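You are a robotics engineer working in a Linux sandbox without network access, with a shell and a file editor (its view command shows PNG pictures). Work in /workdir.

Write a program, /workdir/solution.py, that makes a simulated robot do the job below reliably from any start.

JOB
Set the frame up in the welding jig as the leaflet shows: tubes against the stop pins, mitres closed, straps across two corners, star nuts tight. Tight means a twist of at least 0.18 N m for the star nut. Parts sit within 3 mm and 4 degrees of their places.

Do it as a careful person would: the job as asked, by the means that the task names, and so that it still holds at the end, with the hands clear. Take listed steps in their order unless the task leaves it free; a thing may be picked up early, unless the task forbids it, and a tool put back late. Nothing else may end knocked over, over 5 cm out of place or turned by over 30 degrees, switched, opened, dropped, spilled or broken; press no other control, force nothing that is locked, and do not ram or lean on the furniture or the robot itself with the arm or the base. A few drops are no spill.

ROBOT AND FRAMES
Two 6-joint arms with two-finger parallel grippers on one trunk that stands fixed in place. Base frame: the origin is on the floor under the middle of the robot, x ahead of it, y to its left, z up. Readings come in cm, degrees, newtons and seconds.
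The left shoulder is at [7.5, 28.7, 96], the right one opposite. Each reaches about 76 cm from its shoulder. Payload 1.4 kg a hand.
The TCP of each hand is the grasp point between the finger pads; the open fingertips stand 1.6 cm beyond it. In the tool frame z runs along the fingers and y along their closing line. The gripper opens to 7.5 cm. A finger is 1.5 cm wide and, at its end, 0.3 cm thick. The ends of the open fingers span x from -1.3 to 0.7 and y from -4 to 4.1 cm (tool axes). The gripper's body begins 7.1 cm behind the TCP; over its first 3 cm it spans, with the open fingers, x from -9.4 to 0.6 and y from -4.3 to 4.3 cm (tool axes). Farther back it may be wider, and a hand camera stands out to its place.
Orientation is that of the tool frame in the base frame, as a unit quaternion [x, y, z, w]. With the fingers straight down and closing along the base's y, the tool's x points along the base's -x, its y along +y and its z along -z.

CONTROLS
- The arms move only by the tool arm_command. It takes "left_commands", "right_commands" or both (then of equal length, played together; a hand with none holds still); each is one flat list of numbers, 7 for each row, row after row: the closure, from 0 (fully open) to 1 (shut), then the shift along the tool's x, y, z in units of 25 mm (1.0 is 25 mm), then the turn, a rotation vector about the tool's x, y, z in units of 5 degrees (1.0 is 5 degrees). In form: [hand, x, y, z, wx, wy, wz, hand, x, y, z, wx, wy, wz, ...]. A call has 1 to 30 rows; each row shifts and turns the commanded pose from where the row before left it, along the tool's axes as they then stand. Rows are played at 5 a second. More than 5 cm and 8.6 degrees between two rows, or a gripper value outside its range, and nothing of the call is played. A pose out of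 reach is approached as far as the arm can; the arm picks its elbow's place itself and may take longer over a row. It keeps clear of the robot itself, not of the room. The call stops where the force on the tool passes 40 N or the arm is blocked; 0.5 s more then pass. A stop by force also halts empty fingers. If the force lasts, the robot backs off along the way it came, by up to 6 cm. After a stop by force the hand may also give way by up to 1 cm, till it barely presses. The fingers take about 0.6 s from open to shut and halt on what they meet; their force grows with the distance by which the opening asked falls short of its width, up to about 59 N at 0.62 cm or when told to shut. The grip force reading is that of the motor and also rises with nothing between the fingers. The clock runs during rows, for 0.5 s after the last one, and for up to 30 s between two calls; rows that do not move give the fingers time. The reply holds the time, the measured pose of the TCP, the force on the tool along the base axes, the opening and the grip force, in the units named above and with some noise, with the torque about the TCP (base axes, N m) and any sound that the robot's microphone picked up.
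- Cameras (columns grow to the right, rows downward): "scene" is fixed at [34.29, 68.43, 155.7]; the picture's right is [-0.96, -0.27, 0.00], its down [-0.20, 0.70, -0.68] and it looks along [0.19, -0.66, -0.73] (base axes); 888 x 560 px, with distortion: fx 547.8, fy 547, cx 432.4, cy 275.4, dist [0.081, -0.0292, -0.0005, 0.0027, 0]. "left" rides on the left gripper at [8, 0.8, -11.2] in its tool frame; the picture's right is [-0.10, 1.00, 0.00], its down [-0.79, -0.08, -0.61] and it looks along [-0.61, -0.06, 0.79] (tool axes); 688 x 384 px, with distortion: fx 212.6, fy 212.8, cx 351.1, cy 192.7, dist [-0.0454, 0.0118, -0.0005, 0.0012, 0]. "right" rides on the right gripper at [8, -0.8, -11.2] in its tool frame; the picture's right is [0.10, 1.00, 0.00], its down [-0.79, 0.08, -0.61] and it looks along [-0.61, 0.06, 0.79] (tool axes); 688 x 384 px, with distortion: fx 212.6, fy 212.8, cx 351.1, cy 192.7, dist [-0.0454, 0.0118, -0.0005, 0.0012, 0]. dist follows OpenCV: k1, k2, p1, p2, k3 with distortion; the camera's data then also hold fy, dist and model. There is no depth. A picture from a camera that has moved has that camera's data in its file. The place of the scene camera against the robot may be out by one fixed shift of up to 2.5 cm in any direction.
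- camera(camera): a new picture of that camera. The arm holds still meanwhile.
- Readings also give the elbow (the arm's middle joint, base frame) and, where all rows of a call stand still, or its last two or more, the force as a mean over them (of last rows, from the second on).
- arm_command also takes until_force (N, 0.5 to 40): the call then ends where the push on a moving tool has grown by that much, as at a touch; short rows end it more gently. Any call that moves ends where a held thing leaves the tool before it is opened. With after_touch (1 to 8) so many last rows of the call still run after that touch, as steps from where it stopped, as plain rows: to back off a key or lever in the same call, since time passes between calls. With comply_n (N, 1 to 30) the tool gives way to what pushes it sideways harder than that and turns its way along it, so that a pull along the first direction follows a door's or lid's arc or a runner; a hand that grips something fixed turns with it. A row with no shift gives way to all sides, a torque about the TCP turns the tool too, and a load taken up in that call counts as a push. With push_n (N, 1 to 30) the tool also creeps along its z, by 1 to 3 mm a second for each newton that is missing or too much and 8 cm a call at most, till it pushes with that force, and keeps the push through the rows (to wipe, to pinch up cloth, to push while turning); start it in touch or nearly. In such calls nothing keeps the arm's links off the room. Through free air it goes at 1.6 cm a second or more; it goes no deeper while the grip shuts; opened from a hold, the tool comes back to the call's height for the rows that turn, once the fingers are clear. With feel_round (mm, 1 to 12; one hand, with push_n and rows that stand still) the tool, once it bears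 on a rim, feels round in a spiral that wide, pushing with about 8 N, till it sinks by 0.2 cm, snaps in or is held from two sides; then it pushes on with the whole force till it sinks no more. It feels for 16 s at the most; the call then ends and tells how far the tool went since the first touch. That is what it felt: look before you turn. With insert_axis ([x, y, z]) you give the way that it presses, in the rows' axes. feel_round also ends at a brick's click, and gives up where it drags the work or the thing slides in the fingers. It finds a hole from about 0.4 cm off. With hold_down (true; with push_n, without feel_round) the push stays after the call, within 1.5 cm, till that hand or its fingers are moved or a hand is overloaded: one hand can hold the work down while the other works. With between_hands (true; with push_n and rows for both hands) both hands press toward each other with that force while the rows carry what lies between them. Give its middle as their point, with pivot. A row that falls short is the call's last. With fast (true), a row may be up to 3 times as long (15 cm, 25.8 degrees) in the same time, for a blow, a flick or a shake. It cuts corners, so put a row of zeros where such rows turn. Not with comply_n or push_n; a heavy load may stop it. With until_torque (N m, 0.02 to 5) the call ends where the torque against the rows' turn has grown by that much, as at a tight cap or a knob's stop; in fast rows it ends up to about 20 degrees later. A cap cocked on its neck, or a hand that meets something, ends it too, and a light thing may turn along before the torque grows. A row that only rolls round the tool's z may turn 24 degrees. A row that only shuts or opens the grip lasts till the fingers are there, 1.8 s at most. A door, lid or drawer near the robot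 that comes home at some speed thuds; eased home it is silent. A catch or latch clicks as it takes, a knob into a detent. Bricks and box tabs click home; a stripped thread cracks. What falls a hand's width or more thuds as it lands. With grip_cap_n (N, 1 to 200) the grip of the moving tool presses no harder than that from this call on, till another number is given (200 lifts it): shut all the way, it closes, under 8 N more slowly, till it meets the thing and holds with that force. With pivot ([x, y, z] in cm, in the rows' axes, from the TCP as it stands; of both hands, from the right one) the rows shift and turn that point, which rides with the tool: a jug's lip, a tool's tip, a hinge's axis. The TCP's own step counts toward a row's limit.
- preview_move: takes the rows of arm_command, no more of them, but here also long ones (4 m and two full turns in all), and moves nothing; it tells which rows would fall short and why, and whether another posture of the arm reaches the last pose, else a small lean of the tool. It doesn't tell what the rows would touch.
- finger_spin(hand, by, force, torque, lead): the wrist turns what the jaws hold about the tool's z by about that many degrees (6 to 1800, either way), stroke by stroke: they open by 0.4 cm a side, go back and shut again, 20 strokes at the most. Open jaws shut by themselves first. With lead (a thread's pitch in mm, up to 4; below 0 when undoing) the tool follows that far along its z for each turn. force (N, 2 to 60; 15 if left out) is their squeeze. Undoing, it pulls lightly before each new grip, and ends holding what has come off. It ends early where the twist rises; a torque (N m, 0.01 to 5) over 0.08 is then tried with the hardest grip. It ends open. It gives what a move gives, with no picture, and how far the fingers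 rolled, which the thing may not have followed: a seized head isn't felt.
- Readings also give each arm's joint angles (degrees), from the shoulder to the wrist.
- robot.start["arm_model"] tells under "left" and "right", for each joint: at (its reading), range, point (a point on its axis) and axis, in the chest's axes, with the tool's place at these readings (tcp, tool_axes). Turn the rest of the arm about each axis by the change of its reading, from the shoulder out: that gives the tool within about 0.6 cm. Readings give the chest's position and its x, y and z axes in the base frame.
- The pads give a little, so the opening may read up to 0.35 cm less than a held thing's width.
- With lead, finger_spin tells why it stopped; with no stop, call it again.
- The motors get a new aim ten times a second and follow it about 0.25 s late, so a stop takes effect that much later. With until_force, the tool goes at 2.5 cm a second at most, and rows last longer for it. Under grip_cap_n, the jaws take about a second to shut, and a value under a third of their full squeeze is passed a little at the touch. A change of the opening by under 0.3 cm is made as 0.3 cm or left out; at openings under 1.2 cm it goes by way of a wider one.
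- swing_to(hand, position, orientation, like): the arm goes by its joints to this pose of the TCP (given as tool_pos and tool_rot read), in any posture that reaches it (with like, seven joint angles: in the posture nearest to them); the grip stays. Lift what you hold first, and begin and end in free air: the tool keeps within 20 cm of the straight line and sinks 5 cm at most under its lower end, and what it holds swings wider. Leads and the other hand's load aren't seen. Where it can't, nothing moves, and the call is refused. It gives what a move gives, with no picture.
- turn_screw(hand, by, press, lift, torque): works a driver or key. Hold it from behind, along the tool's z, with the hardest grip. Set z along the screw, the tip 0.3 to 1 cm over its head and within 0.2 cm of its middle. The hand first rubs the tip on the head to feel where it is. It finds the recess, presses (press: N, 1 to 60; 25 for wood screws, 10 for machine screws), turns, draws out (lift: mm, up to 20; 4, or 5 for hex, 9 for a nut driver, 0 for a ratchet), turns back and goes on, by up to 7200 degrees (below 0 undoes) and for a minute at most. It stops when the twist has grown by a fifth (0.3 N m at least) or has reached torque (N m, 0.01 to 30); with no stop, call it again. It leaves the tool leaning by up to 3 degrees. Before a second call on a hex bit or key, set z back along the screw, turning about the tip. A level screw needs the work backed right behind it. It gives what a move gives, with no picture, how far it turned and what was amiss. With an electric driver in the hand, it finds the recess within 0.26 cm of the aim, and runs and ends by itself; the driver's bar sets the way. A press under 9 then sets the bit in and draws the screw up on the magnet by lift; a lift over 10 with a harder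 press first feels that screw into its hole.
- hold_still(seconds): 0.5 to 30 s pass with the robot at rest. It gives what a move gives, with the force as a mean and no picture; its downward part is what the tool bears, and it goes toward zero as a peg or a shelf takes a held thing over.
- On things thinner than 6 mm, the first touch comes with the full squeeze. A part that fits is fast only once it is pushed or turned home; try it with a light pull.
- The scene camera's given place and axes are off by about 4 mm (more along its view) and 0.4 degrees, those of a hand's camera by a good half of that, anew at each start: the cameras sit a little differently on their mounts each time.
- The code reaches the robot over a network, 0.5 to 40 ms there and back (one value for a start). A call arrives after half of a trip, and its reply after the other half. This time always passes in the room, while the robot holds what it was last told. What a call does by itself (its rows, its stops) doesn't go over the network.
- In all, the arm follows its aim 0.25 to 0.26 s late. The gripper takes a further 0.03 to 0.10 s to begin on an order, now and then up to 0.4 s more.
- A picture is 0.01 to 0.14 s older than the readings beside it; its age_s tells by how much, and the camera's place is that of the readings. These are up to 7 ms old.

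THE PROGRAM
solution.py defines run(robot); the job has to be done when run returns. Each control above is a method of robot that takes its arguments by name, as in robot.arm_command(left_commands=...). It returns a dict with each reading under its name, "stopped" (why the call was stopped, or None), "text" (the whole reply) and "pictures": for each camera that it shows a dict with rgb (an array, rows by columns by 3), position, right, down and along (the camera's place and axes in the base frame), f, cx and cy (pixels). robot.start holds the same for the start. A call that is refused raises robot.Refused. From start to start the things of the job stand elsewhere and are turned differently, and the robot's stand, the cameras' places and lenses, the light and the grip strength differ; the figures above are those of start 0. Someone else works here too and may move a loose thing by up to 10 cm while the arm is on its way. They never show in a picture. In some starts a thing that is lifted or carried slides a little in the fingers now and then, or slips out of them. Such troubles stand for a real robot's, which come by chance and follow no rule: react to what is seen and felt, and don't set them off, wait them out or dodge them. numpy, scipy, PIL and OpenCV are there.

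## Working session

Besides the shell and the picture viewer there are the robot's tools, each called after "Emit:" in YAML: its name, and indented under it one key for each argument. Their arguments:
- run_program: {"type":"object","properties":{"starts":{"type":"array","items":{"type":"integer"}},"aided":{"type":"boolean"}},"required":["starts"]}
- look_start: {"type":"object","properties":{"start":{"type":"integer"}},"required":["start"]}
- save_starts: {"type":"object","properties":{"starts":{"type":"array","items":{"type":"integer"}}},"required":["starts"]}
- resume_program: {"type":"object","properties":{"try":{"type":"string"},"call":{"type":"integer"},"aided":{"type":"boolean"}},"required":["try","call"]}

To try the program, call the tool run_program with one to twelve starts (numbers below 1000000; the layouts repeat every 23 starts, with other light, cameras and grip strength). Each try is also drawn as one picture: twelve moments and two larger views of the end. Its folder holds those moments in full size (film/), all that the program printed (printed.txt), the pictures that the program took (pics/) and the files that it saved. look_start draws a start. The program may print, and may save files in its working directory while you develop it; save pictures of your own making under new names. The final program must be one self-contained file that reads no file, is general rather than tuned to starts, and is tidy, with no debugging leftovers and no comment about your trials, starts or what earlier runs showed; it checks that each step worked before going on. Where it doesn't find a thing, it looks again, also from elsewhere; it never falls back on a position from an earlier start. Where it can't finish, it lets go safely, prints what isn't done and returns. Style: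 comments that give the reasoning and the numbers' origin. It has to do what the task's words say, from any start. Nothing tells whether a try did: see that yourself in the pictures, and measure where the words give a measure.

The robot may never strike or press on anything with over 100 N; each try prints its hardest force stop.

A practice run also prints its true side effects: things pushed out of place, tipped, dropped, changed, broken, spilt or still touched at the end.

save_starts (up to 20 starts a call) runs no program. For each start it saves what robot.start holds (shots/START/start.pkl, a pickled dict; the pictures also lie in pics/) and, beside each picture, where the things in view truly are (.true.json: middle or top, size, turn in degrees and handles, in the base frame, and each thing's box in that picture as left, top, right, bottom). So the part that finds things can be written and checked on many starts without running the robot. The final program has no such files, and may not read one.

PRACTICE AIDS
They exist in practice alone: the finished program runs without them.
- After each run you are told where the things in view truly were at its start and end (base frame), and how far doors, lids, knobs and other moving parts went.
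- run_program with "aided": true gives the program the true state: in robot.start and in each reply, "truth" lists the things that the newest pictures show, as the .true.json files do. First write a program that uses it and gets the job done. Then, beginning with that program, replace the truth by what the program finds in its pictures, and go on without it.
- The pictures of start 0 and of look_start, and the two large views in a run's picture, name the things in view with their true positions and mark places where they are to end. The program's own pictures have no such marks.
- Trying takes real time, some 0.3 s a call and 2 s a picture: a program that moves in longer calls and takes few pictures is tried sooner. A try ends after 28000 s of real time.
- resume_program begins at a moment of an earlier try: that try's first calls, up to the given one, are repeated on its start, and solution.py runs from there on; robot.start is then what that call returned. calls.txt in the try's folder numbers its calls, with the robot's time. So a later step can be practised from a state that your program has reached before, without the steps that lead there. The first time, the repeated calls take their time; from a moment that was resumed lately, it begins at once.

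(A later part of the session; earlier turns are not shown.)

```bash
cd /workdir; ls; ls src dev runs; wc -l src/*; cat dev/build.sh; cat src/00_head.py src/10_parts.py src/15_hand.py
```

```text
__pycache__
dev
pics
runs
shots
solution.py
src
start0
dev:
a1.py
a10.py
a2.py
a3.py
a4.py
a5.py
a6.py
a7.py
a8.py
a9.py
b1.py
b2.py
b3.py
b4.py
base0.py
build.sh
c1.py
c2.py
c3.py
c4.py
cal0.pkl
cal23.pkl
e1.py
e2.py
e3.py
e4.py
e5.py
e6.py
e7.py
e8.py
e9.py
kin0.py
lib.py
m.py
show.py
v0.py

runs:
003_start9
004_start0
005_start0
005_start23
006_start9
007_start9
008_start7
009_start0
010_start0
011_start0
012_start0
013_start11
013_start20
013_start6
013_start8

src:
00_head.py
10_parts.py
15_hand.py
20_view.py
25_find.py
30_arm.py
  106 src/00_head.py
  110 src/10_parts.py
   32 src/15_hand.py
  214 src/20_view.py
  167 src/25_find.py
  251 src/30_arm.py
  880 total
#!/bin/bash
# build.sh [main-file]: library + given main (or the real one)
cd /workdir
if [ -n "$1" ]; then cat src/[0-8]*.py "$1" > solution.py; else cat src/*.py > solution.py; fi
cat src/[0-8]*.py > dev/lib.py
python3 -m py_compile solution.py
"""Sets a mitred frame up in the welding jig: pins, tubes, straps, star nuts.

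Lengths are in cm and angles in degrees.  All places are given in the jig's frame: its
origin is on the table under the plate's middle, x points away from the yellow edge,
y to the left and z up.  The plate's grid of holes is the yardstick: every picture of a
hand camera that shows it corrects that arm's model.
"""
import cv2
import numpy as np
from scipy import ndimage
from scipy.spatial import ConvexHull
from scipy.spatial.transform import Rotation

DEG = np.pi / 180
UP = np.array([0.0, 0.0, 1.0])


class Trouble(Exception):
    """A step did not go as planned; the caller looks again and tries anew."""


# ---------------------------------------------------------------- poses

def turn(axis, angle):
    """Rotation matrices about the x, y or z axis (0, 1, 2), for any array of angles."""
    c, s = np.cos(np.multiply(angle, DEG)), np.sin(np.multiply(angle, DEG))
    i, j = (axis + 1) % 3, (axis + 2) % 3
    R = np.zeros(np.shape(angle) + (3, 3))
    R[..., axis, axis], R[..., i, i], R[..., j, j], R[..., i, j], R[..., j, i] = 1, c, c, -s, s
    return R


def pose(R=np.eye(3), p=(0, 0, 0)):
    T = np.zeros(np.broadcast_shapes(np.shape(R)[:-2], np.shape(p)[:-1]) + (4, 4))
    T[..., :3, :3], T[..., :3, 3], T[..., 3, 3] = R, p, 1
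    return T


def inverse(T):
    return np.linalg.inv(T)


def apply(T, points):
    return np.asarray(points) @ T[:3, :3].T + T[:3, 3]


def shifted(T, shift):
    T = T.copy()
    T[..., :3, 3] += shift
    return T


def nudged(T, step):
    """T shifted by step[:3] and turned about its own origin by the rotation vector step[3:]."""
    R = cv2.Rodrigues(np.asarray(step[3:], float) * DEG)[0]
    return pose(R @ T[:3, :3], T[:3, 3] + step[:3])


def gap(A, B):
    """The step that nudges A onto B."""
    spin = Rotation.from_matrix(B[:3, :3] @ A[:3, :3].T).as_rotvec(degrees=True)
    return np.r_[B[:3, 3] - A[:3, 3], spin]


def norm(v):
    return np.linalg.norm(v, axis=-1)


def unit(v):
    return v / np.maximum(norm(v), 1e-9)[..., None]


def heading(v):
    return np.degrees(np.arctan2(v[1], v[0]))


def wrap(angle, period=360):
    return (angle + period / 2) % period - period / 2


def flat(x, y, z, yaw=0.0):
    return pose(turn(2, yaw), (x, y, z))


def circle(count):
    """Unit vectors evenly round the z axis."""
    return turn(2, np.arange(count) * 360 / count)[:, :, 0]


def pointing(yaw, lean=0.0, toward=0.0):
    """Fingers down, turned by yaw, then their tips swung out by lean toward a heading."""
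    return turn(2, toward) @ turn(1, -lean) @ turn(2, yaw - toward) @ turn(1, 180)


def eased(count):
    """Shares of a way, the last being 1, in steps that are half as long at both ends."""
    share = np.arange(1, count + 1) / count
    return 0.5 * share + 0.5 * share ** 2 * (3 - 2 * share)


def slopes(function, count, step=1e-3):
    """A function's value at zero and its Jacobian there."""
    value = function(np.zeros(count))
    return value, np.stack([(function(e) - value) / step for e in np.eye(count) * step], -1)




# ---------------------------------------------------------------- the jig and its parts

def at_height(outline, z):
    return np.c_[outline, np.full(len(outline), z)]


def planes_round(corners):
    """The faces of the corners' convex hull, as rows of outward normal and offset."""
    return np.unique(ConvexHull(corners).equations.round(4), axis=0)


def rounded(length, width, radius):
    arcs = circle(16)[:, :2].reshape(4, 4, 2)
    arcs = np.concatenate([arcs, np.roll(arcs, -1, 0)[:, :1]], 1)
    middles = np.array([(1, 1), (-1, 1), (-1, -1), (1, -1)]) * (length / 2 - radius, width / 2 - radius)
    return (middles[:, None] + radius * arcs).reshape(-1, 2)


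def mitred(length):
    """A tube from above, its long side toward +y."""
    return [(length / 2, 1), (-length / 2, 1), (2 - length / 2, -1), (length / 2 - 2, -1)]


class Prism:
    """An outline in x and y (anticlockwise), drawn out from the height low to high."""

    def __init__(self, corners, low, high):
        corners = np.array(corners, float)[:, :2]
        # Long sides are cut into pieces of 0.5 cm at most: one look at the picture for each.
        self.outline = np.vstack([np.linspace(a, b, int(norm(b - a) / 0.5) + 1, endpoint=False)
                                  for a, b in zip(corners, np.roll(corners, -1, 0))])
        self.low, self.high = low, high
        self.corners = np.vstack([at_height(corners, low), at_height(corners, high)])
        self.points = np.vstack([at_height(self.outline, low), at_height(self.outline, high)])
        self.planes = planes_round(self.corners)
        after = np.roll(self.outline, -1, 0)
        along = at_height(unit(after - self.outline), 0)
        self.rim = np.stack([at_height((self.outline + after) / 2, high), np.cross(along, UP), along])

    def edges(self, eye):
        """All pieces of edge that face the eye, like rim as (points, outward, along)."""
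        middle, normal, along = self.rim
        front, found = ((eye - middle) * normal).sum(1) > 0, []
        for z, way in ((self.high, 1), (self.low, -1)):
            if (eye[2] - z) * way > 0:
                found.append(np.stack([at_height(middle[:, :2], z), normal, along]))
            else:
                found.append(np.stack([at_height(middle[:, :2], z), way * UP + 0 * normal, along])[:, front])
        for z in np.arange(self.low + 0.25, self.high - 0.2, 0.25):
            found.append(np.stack([at_height(self.outline, z), normal + np.roll(normal, 1, 0),
                                   UP + 0 * normal])[:, front != np.roll(front, 1)])
        return np.concatenate(found, 1)

    def blocks(self, eye, points):
        """Which of the points the prism hides from the eye; its outer 0.5 mm do not count."""
        a = self.planes[:, :3] @ eye + self.planes[:, 3] + 0.05
        b = points @ self.planes[:, :3].T + self.planes[:, 3] + 0.05
        share = a / np.where(a == b, 1e-9, a - b)
        return np.where(a > b, share, 0).max(1, initial=0) < np.where(a > b, 1, share).min(1, initial=1)


class Kind:
    """A sort of thing: its prisms (the first has its colour), and circles on its top."""

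    def __init__(self, name, count, tint, prisms, circles=(), period=360):
        self.name, self.count, self.tint, self.prisms, self.period = name, count, tint, prisms, period
        self.top, self.bottom = prisms[0].high, min(prism.low for prism in prisms)
        self.points = np.vstack([prism.points for prism in prisms])
        self.circles = np.concatenate([np.zeros((3, 0, 3))] + [
            np.stack([circle(12) * radius + self.top * UP, circle(12), np.cross(UP, circle(12))])
            for radius in circles], 1)


class Part:
    def __init__(self, kind, T):
        self.kind, self.T = kind, T

    @property
    def place(self):
        return self.T[:3, 3]

    def hides(self, eye, points):
        back = inverse(self.T)
        return np.any([prism.blocks(apply(back, eye), apply(back, points)) for prism in self.kind.prisms], 0)


# All sizes were measured in the hand cameras' pictures, against the holes' pitch of 5 cm.
TABLE_HEIGHT = 74.0
PLATE_TOP, PLATE_HALF, HOLE_RADIUS = 2.7, (10.0, 15.0), 0.8
STUDS = np.array([(-2.5, 7.5), (2.5, -7.5)])
HOLES = np.array([(x, y, PLATE_TOP) for x in np.arange(-7.5, 8, 5) for y in np.arange(-12.5, 13, 5)
                  if norm(STUDS - (x, y)).min() > 1])
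STUD_TOP = PLATE_TOP + 4.7
STAR = circle(36) * (1.65 + 0.25 * np.cos(np.arange(36) * 60 * DEG))[:, None]

PIN = Kind("stop pin", 4, "red", [Prism(circle(24) * 1.24, -1.2, 1.2), Prism(circle(16) * 0.78, -3.2, -1.2)],
           period=15)
LONG = Kind("long tube", 2, "grey", [Prism(mitred(22.35), -1, 1)])
SHORT = Kind("short tube", 2, "grey", [Prism(mitred(12.35), -1, 1)])
STRAP = Kind("strap", 2, "yellow", [Prism(rounded(9.75, 2.15, 0.87), -0.5, 0.5)], [0.48], 180)
NUT = Kind("star nut", 2, "grey", [Prism(STAR, -0.05, 1.05), Prism(circle(12) * 0.9, -1.05, -0.05)], [0.42, 0.7], 60)
HOLDER = Kind("pin holder", 1, "green", [Prism(rounded(20.8, 5.6, 0.6), -1.2, 1.2)], period=180)
PLATE = Kind("plate", 1, "grey", [Prism(rounded(2 * PLATE_HALF[0], 2 * PLATE_HALF[1], 0.3), 0, PLATE_TOP)])
STUD = Kind("stud", 2, "grey", [Prism(circle(8) * 0.42, PLATE_TOP + 1.3, STUD_TOP),
                                Prism(circle(6) * 0.8, PLATE_TOP, PLATE_TOP + 1.3)])
STUD.points = np.vstack([at_height(circle(8)[:, :2] * 0.42, z) for z in np.arange(STUD_TOP, PLATE_TOP, -0.8)]
                        + [STUD.prisms[1].points])
JIG = [Part(PLATE, pose())] + [Part(STUD, flat(*stud, 0)) for stud in STUDS]


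# ---------------------------------------------------------------- the hand's shape

FULL_OPENING, FINGERTIP = 7.5, 1.6
# A finger as the hand's camera shows it, from tip to root, in the tool's frame: the height
# z, where its back edge lies in x, and its thickness.  Its front edge stays at x = 0.6.
FINGER = np.array([(1.6, -0.44, 0.30), (0, -1.83, 0.52), (-2, -3.08, 1.09), (-4, -6.0, 1.97),
                   (-5.3, -9.3, 2.45), (-6.6, -9.3, 2.75)])
FINGER_FRONT = 0.6


def box(*spans):
    return np.array(np.meshgrid(*spans)).reshape(3, -1).T


def hand_solids(opening):
    """The corners of the convex pieces that the fingers and the gripper's body consist of."""
    sections = [box((back, FINGER_FRONT), (opening / 2, opening / 2 + thick), z) for z, back, thick in FINGER]
    pieces = [np.vstack(sections[:3]), np.vstack(sections[2:])]
    return pieces + [piece * (1, -1, 1) for piece in pieces] + [box((-9.4, 0.7), (-4.6, 4.6), (-6.6, -20))]


def finger_outline(opening):
    """The fingers' edges that the camera sees against the room: (points, outward, along)."""
    z, back, thick = FINGER[::-1].T
    front_z, back_z = np.linspace(1.1, -5, 22), np.linspace(1.3, -2, 14)
    front = np.c_[np.full(22, FINGER_FRONT), opening / 2 + np.interp(front_z, z, thick), front_z]
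    rear = np.c_[np.interp(back_z, z, back), np.full(14, opening / 2), back_z]
    edges = np.array([np.r_[front, rear], np.repeat([(0, 1, 0), (0, -1, 0)], (22, 14), 0),
                      unit(np.r_[np.gradient(front, axis=0), np.gradient(rear, axis=0)])])
    return np.concatenate([edges, edges * (1, -1, 1)], 1)
```

```bash
cd /workdir; cat src/20_view.py src/25_find.py
```

```text
# ---------------------------------------------------------------- pictures

class View:
    """A picture with its lens and its camera's pose T (axes: right, down, along)."""

    def __init__(self, picture):
        self.K = np.array([[picture["f"], 0, picture["cx"]], [0, picture["fy"], picture["cy"]], [0, 0, 1]])
        self.dist = np.array(picture["dist"], float)
        axes = np.array([picture["right"], picture["down"], picture["along"]]).T
        self.T = pose(Rotation.from_matrix(axes).as_matrix(), picture["position"])
        self.rgb = cv2.GaussianBlur(picture["rgb"].astype(np.float32), (0, 0), 0.7)
        self.grey = self.rgb.mean(-1)
        self.free = np.ones(self.grey.shape, np.float32)     # 0 where the hand itself shows

    def project(self, points, T=None):
        T = self.T if T is None else T
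        c = (points - T[:3, 3]) @ T[:3, :3]
        depth = np.maximum(c[..., 2], 1e-3)
        # The lens formula folds back far outside the picture, so such points are held off.
        x, y = np.clip(c[..., 0] / depth, -2.5, 2.5), np.clip(c[..., 1] / depth, -2.5, 2.5)
        k1, k2, p1, p2, k3 = self.dist
        r = x * x + y * y
        gain = 1 + r * (k1 + r * (k2 + r * k3))
        u = x * gain + 2 * p1 * x * y + p2 * (r + 2 * x * x)
        v = y * gain + 2 * p2 * x * y + p1 * (r + 2 * y * y)
        return np.stack([self.K[0, 0] * u + self.K[0, 2], self.K[1, 1] * v + self.K[1, 2]], -1)

    def rays(self, pixels):
        n = cv2.undistortPointsIter(np.array(pixels, float).reshape(-1, 1, 2), self.K, self.dist,
                                    None, None, (cv2.TERM_CRITERIA_COUNT, 20, 0)).reshape(-1, 2)
        return unit(np.c_[n, np.ones(len(n))] @ self.T[:3, :3].T)

    def ground(self, pixels, z):
        """Where the pixels' rays meet the level z."""
        d = self.rays(pixels)
        return self.T[:3, 3] + d * ((z - self.T[2, 3]) / np.minimum(d[:, 2], -1e-3))[:, None]

    @staticmethod
    def sample(image, pixels):
        """The image between its pixels; 0 outside."""
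        uv = pixels.astype(np.float32).reshape(-1, pixels.shape[-2], 2)
        if not uv.size:
            return np.zeros(pixels.shape[:-1] + image.shape[2:])
        out = cv2.remap(image, uv[..., 0], uv[..., 1], cv2.INTER_LINEAR)
        return out.reshape(pixels.shape[:-1] + image.shape[2:])

    def paint(self, image, solids, T, margin):
        """Blanks an image where convex solids show, and so many pixels round them."""
        for corners in solids:
            outline = cv2.convexHull(np.rint(self.project(corners, T)).astype(np.int32))
            cv2.fillConvexPoly(image, outline, 0)
            cv2.polylines(image, [outline], True, 0, 2 * margin)

    def sees(self, points):
        return self.sample(self.free, self.project(points)) > 0.99


def grid(middle, reach, z, step):
    """A field of points at the level z, for looking at a picture as if from above."""
    x, y = np.meshgrid(*(m + np.arange(-r, r + 1e-6, step) for m, r in zip(middle, np.broadcast_to(reach, 2))),
                       indexing="ij")
    return np.stack([x, y, np.full_like(x, z)], -1)


def find_edges(view, image, points, outward, along, reach, T=None):
    """Seeks, across each piece of outline, the steepest rise of the image toward the outside.

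    Returns the pixels found, the outline's normals in the picture and the rise per pixel.
    """
    uv = view.project(points, T)
    tangent = unit(view.project(points + 0.01 * along, T) - uv)
    normal = tangent[:, ::-1] * (1, -1)
    normal *= np.sign(((view.project(points + 0.01 * outward, T) - uv) * normal).sum(1))[:, None]
    steps = np.arange(-reach - 1.5, reach + 1.51, 0.5)
    line = uv[:, None] + steps[:, None] * normal[:, None]
    profile = sum(view.sample(image, line + side * tangent[:, None]) for side in (-0.7, 0, 0.7)) / 3
    rise = 2 * ndimage.gaussian_filter1d(profile, 1.2, axis=1, order=1, mode="nearest")
    if rise.ndim == 3:                      # colour: a change either way counts
        rise = norm(rise)
    clear = ndimage.minimum_filter1d(view.sample(view.free, line), 7, axis=1, mode="nearest") > 0.99
    peak = (rise[:, 1:-1] > rise[:, :-2]) & (rise[:, 1:-1] >= rise[:, 2:]) & clear[:, 1:-1]
    merit = peak * rise[:, 1:-1] * np.exp(-0.5 * (steps[1:-1] / reach) ** 2)
    i, k = np.arange(len(uv)), merit.argmax(1) + 1
    a, b, c = rise[i, k - 1], rise[i, k], rise[i, k + 1]
    offset = steps[k] + 0.25 * np.clip((a - c) / np.minimum(a - 2 * b + c, -1e-9), -2, 2)
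    return uv + offset[:, None] * normal, normal, np.where(merit.max(1) > 0, b, 0)


def robust_step(misses, jacobian, weights, prior, drift, scale):
    """Least squares that discounts misses beyond scale pixels.

    prior is the information on the unknowns beforehand, drift how far they have left their
    prior mean.  Returns the step, the information that the misses add and their weights.
    """
    step = np.zeros(jacobian.shape[1])
    for _ in range(6):
        w = weights / (1 + ((misses + jacobian @ step) / scale) ** 2) ** 1.5
        info = (jacobian * w[:, None]).T @ jacobian
        step = -np.linalg.solve(info + prior, jacobian.T @ (w * misses) + prior @ drift)
    return step, info, w


# ---------------------------------------------------------------- seeing the plate

def dark_spots(view, middle, reach, z):
    """Places at the level z that are darker than a ring round them, as the holes are."""
    points = grid(middle, reach, z, 0.2)
    uv = view.project(points)
    shade = cv2.GaussianBlur(np.log(view.sample(view.grey, uv) + 6), (0, 0), 1.7)
    ring = np.stack([np.roll(shade, tuple(d), (0, 1)) for d in np.rint(circle(8)[:, :2] * 7).astype(int)])
    depth = (np.sort(ring, 0)[1] - shade) * (ndimage.minimum_filter(view.sample(view.free, uv), 9) > 0.99)
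    peaks = (depth == ndimage.maximum_filter(depth, 11)) & (depth > 0.2)
    return points[peaks], uv[peaks]


def lay_grid(spots, yaws, scales, reach):
    """The best ways to lay the plate's holes on the spots: (score, yaw, scale, middle)."""
    low = spots[:, :2].min(0) - 40
    field = np.ones(np.ceil((spots[:, :2].max(0) + 40 - low) / 0.2).astype(int), np.uint8)
    field[tuple(np.rint((spots[:, :2] - low) / 0.2).astype(int).T)] = 0
    field = np.exp(-(cv2.distanceTransform(field, cv2.DIST_L2, 5) * 0.2 / 0.9) ** 2)
    ways = []
    for yaw in yaws:
        for scale in scales:
            holes = (HOLES @ turn(2, yaw).T)[:, :2] * scale
            middles = (spots[:, None, :2] - holes).reshape(-1, 2)
            middles = middles[norm(middles) < reach]
            if len(middles):
                cells = np.rint((middles[:, None] + holes - low) / 0.2).astype(int)
                score = field[cells[..., 0], cells[..., 1]].sum(1)
                ways.append((score.max(), yaw, scale, middles[score.argmax()]))
    return sorted(ways, key=lambda way: -way[0])


def fit_spots(view, T, pixels, holes, prior):
    """Moves the camera pose T so that the holes fall on the pixels where they were seen."""
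    start = T
    for scale in (12, 4, 2):
        misses, J = slopes(lambda s: (view.project(holes, nudged(T, s)) - pixels).ravel(), 6)
        T = nudged(T, robust_step(misses, J, np.ones(len(misses)), prior, gap(start, T), scale)[0])
    return T


def fit_rims(view, T, holes, expected, prior):
    """Fits the camera pose T to the holes' rims: (pose, information, holes that agree)."""
    outward = np.tile(circle(16), (len(holes), 1))
    centres = np.repeat(holes, 16, 0)
    # Blur makes dark holes look smaller, so their radius is a seventh unknown.
    prior7, widen = np.diag(np.full(7, 1 / 0.04 ** 2)), 0.0
    prior7[:6, :6] = prior
    for reach in (3, 2, 1.5):
        rims = centres + (HOLE_RADIUS + widen) * outward
        found, normal, rise = find_edges(view, view.grey, rims, outward, np.cross(UP, outward), reach, T)
        misses, J = slopes(lambda s: ((view.project(rims + s[6] * outward, nudged(T, s[:6])) - found)
                                      * normal).sum(1), 7)
        step, info, w = robust_step(misses, J, np.clip(rise / 3 - 0.5, 0, 1), prior7,
                                    np.r_[gap(expected, T), widen], reach / 2.5)
        T, widen = nudged(T, step[:6]), widen + step[6]
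    info = info[:6, :6] - np.outer(info[:6, 6], info[6, :6]) / (info[6, 6] + prior7[6, 6])
    return T, info, w.reshape(-1, 16).mean(1) > 0.4


def yellow_edge(view, T):
    """How much yellower the plate's near edge is than its far edge, with the camera at T."""
    def yellowness(x):
        points = np.c_[np.full(15, x), np.linspace(-12, 12, 15), np.full(15, PLATE_TOP)]
        rgb = view.sample(view.rgb, view.project(points, T)) + 6
        return np.percentile(np.log(rgb[:, 1] / rgb[:, 2]), 70)
    return yellowness(0.3 - PLATE_HALF[0]) - yellowness(PLATE_HALF[0] - 0.6)


def search_plate(view, z):
    """The camera's pose over the plate, wherever that stands at about the level z, or None."""
    spots, pixels = dark_spots(view, view.ground([(view.K[0, 2], 110)], z)[0], 36, z)
    if len(spots) < 12:
        return None
    # Readings that are 6 degrees out stretch the view from above by up to a tenth.
    loose = np.diag(1 / np.array([4.0, 4, 4, 6, 6, 6]) ** 2)
    best, most = None, 14           # a grid laid one step beside the true one explains fewer
    for _, yaw, scale, middle in lay_grid(spots, np.arange(-90, 90, 3), (0.9, 0.95, 1, 1.05, 1.1), 200)[:6]:
        for half_turn in (0, 180):
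            plate = flat(*middle, z - PLATE_TOP, yaw + half_turn)
            apart = norm(apply(plate, HOLES * (scale, scale, 1))[:, None] - spots)
            near = apart.min(1) < 1.3
            T = fit_spots(view, inverse(plate) @ view.T, pixels[apart.argmin(1)[near]], HOLES[near], loose)
            T, _, agree = fit_rims(view, T, HOLES, T, loose)
            if agree.sum() > most and yellow_edge(view, T) > 0.3:
                best, most = T, agree.sum()
    return best


def sight_plate(view, holes, spread):
    """Corrects view.T, whose covariance is spread, by the holes; returns the information won."""
    holes = holes[view.sees(holes)]
    # Holes that are seen flatter than 14 degrees are slits of two pixels or so.
    holes = holes[unit(view.T[:3, 3] - holes)[:, 2] > 0.25]
    if len(holes) < 3:
        return None
    prior, T = inverse(spread), view.T
    spots, pixels = dark_spots(view, (0, 0), 17, PLATE_TOP)
    ways = lay_grid(spots, (-3, -1.5, 0, 1.5, 3), (1,), 2.3) if len(spots) else []   # under half a pitch
    if ways and ways[0][0] > 2.5:
        apart = norm(apply(flat(*ways[0][3], 0, ways[0][1]), holes)[:, None] - spots)
        near = apart.min(1) < 1.0
        if near.sum() >= 3:
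            T = fit_spots(view, T, pixels[apart.argmin(1)[near]], holes[near], prior / 4)
    T, _, agree = fit_rims(view, T, holes, view.T, prior)
    if agree.sum() < 3:
        return None
    view.T, info, agree = fit_rims(view, T, holes[agree], view.T, prior)
    view.holes = int(agree.sum())
    return info




# ---------------------------------------------------------------- seeing the parts

def ramp(value, low, high):
    return np.clip((value - low) / (high - low), 0, 1)


def hues(rgb):
    """Log ratios red/green and green/blue, which light and shade hardly change."""
    return -np.diff(np.log(rgb + 8))


def wood_hue(view):
    """The hues of the bench round the plate: the reference that takes out a camera's colour cast."""
    points = grid((2, 0), (14, 30), 0, 1.0)
    points = points[(abs(points[..., :2]) > np.add(PLATE_HALF, 2)).any(-1) & view.sees(points)]
    return np.median(hues(view.sample(view.rgb, view.project(points))), 0)


def tint_maps(view, wood):
    """How red, yellow, green and grey each pixel is, from 0 to 1.

    The ramps lie about half way between the wood's hues and those of the parts in glare.
    """
    warm, sunny = np.moveaxis(hues(cv2.GaussianBlur(view.rgb, (0, 0), 0.6)) - wood, -1, 0)
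    red, green = ramp(warm, 0.22, 0.45), ramp(-warm, 0.28, 0.42)
    neither = (1 - red) * (1 - green)
    return {"red": red, "green": green, "grey": ramp(-sunny, 0.07, 0.17) * neither,
            "yellow": ramp(sunny - 0.6 * warm, 0.12, 0.24) * ramp(sunny, 0, 0.1) * neither}


def detail(eye, points):
    """Pixels to the cm on a level surface, in its foreshortened direction (the lens has f = 212)."""
    way = eye - points
    return 212 * np.maximum(way[..., 2], 0) / (way ** 2).sum(-1)


def in_sight(view, points, others):
    """Which points show in the picture, hidden neither by the hand nor by other things."""
    seen, eye = view.sees(points), view.T[:3, 3]
    for other in others:
        if seen.any() and norm(other.place - points.mean(0)) < 24:
            seen &= ~other.hides(eye, points)
    return seen


def outline_misses(view, part, others, reach):
    """Compares a part's edges with a picture: their misses in pixels, slopes and weights.

    Of flat things only the top face counts, as their sides mirror the bench.  An edge counts
    where the part's own colour lies just inside it.
    """
    kind, camera = part.kind, inverse(part.T) @ view.T
    pieces = [prism.edges(camera[:3, 3]) for prism in kind.prisms] if kind is PIN else [kind.prisms[0].rim, kind.circles]
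    points, outward, along = np.concatenate(pieces, 1)
    world = apply(part.T, points)
    seen = in_sight(view, world, others + [part] * (kind is PIN))
    if not seen.any():
        return np.zeros(0), np.zeros((0, 6)), np.zeros(0)
    coloured, world = (np.arange(len(points)) < pieces[0].shape[1])[seen], world[seen]
    found, normal, rise = find_edges(view, view.rgb, points[seen], outward[seen], along[seen], reach, camera)
    own = view.sample(view.tints[kind.tint], found - 2 * normal)
    weight = ramp(rise, 1.5, 5) * np.where(coloured, own, 1 - own if kind is PIN else 1)
    misses = ((view.project(world + 0.01 * np.eye(4, 3, -1)[:, None]) - found) * normal).sum(-1)
    slope = (misses[1:] - misses[0]).T / 0.01
    return misses[0], np.c_[slope, np.cross(world - part.place, slope) * DEG], weight


def freedom(shift, spin, axes=np.eye(3)):
    """The information of a prior with these spreads along and about three axes."""
    A = np.kron(np.eye(2), axes)
    return A @ np.diag(1 / np.r_[shift, spin] ** 2.0) @ A.T


RESTING = freedom((1.5, 1.5, 0.05), (0.3, 0.3, 15))


def fit_part(views, part, others, prior=RESTING, reaches=(6, 4, 2.5, 2)):
    """The part, moved onto its edges in the pictures.

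    Its fit is the share of the edges in sight that are found, its seen how many are in sight.
    """
    fitted = Part(part.kind, part.T)
    for reach in reaches:
        misses, J, weights = map(np.concatenate, zip(*(outline_misses(view, fitted, others, reach) for view in views)))
        step, fitted.info, agree = robust_step(misses, J, weights, prior, gap(part.T, fitted.T), reach / 2)
        fitted.T = nudged(fitted.T, step)
    fitted.seen = len(agree)
    fitted.fit = agree.sum() / max(len(agree), 0.4 * len(part.kind.prisms[0].outline))
    return fitted


def from_above(views, tint, points, others):
    """How much of a tint the pictures show at the points, the finer views counting more."""
    total, weights = 0, 1.0
    for view in views:
        uv = view.project(points)
        free = view.sample(view.free, uv)
        weight = free * np.minimum(detail(view.T[:3, 3], points), 8) ** 2
        shown = view.tints[tint].copy()
        for other in others:            # what is known already must not be found a second time
            if other.kind.tint == tint:
                view.paint(shown, [other.kind.prisms[0].corners], inverse(other.T) @ view.T, 1)
        total, weights = total + weight * view.sample(shown, uv), weights + weight
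    return (total / weights).astype(np.float32)


def stencil(outline, step):
    """A filter that gives the mean inside an outline less the mean in a band round it."""
    half = int(norm(outline).max() / step) + 5
    inside = np.zeros((2 * half + 1,) * 2, np.uint8)
    cv2.fillPoly(inside, [np.rint((outline[:, ::-1] / step + half) * 16).astype(np.int32)], 1, shift=4)
    band = cv2.dilate(inside, np.ones((5, 5), np.uint8)) - inside
    inside = cv2.erode(inside, np.ones((3, 3), np.uint8))
    return (inside / inside.sum() - band / band.sum()).astype(np.float32)


def peaks(score, least, count):
    """The cells of a map's highest local maxima."""
    cells = np.argwhere((score == ndimage.maximum_filter(score, 7)) & (score > least))
    return [tuple(cell) for cell in cells[np.argsort(-score[tuple(cells.T)])[:count]]]


def flat_guesses(views, kind, others, middle, reach, support):
    """Poses at which a flat thing's top face fits its colour in the view from above."""
    points = grid(middle, reach, support + kind.top - kind.bottom, 0.25)
    shown, yaws = from_above(views, kind.tint, points, others), np.arange(0, kind.period, 4)
    outline = at_height(kind.prisms[0].outline, 0)
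    scores = np.array([cv2.filter2D(shown, -1, stencil((outline @ turn(2, yaw).T)[:, :2], 0.25),
                                    borderType=cv2.BORDER_CONSTANT) for yaw in yaws])
    return [(flat(*points[cell][:2], support - kind.bottom, yaws[scores[:, cell[0], cell[1]].argmax()] + flip), RESTING)
            for cell in peaks(scores.max(0), 0.35, 3) for flip in ((0, 180) if kind.period == 360 else (0,))]


def pin_guesses(views, others, middle, reach):
    """Poses of a pin under the reddest places: standing, leaning, lying or on its head."""
    lying = [turn(2, yaw) @ turn(1, 90) for yaw in range(0, 360, 30)]
    leaning = [turn(2, yaw) @ turn(1, 30) for yaw in range(0, 360, 60)]
    disc, guesses = stencil(circle(16)[:, :2] * 1.2, 0.25).clip(-0.004), []
    # The head's height: on the bench, standing on its shank, in the holder, on or in the plate.
    for z, turns in ((1.24, lying + [turn(1, 180)]), (3.2, [np.eye(3)] + leaning), (3.6, [np.eye(3)]),
                     (PLATE_TOP + 1.2, lying + [np.eye(3)])):
        points = grid(middle, reach, z, 0.25)
        score = cv2.filter2D(from_above(views, "red", points, others), -1, disc)
        if z > PLATE_TOP + 1:
            score *= (abs(points[..., :2]) < PLATE_HALF).all(-1)
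        for cell in peaks(score, 0.35, 2):
            for R in turns:
                guesses.append((pose(R, points[cell]), RESTING if R[2, 2] < 0.5 or R[2, 2] == 1 else
                                freedom((1.5, 1.5, 0.3), (10, 10, 1))))
    return guesses


def seek(views, kind, others, middle, reach):
    """One more thing of a kind within reach of a middle, beside the others; or None."""
    guesses = (pin_guesses(views, others, middle, reach) if kind is PIN else
               flat_guesses(views, kind, others, middle, reach, 0))
    rough = []
    for T, prior in guesses:
        best = sorted((view for view in views if view.sees(T[None, :3, 3])[0]),
                      key=lambda view: -detail(view.T[:3, 3], T[:3, 3]))[:4]
        if best:
            rough.append((fit_part(best, Part(kind, T), others, prior, (6, 3)), best, prior))
    rough.sort(key=lambda entry: -entry[0].fit)
    fine = [fit_part(best, part, others, prior, (3, 2, 2)) for part, best, prior in rough[:4]]
    return max((part for part in fine if part.fit > 0.35), key=lambda part: part.fit, default=None)
```

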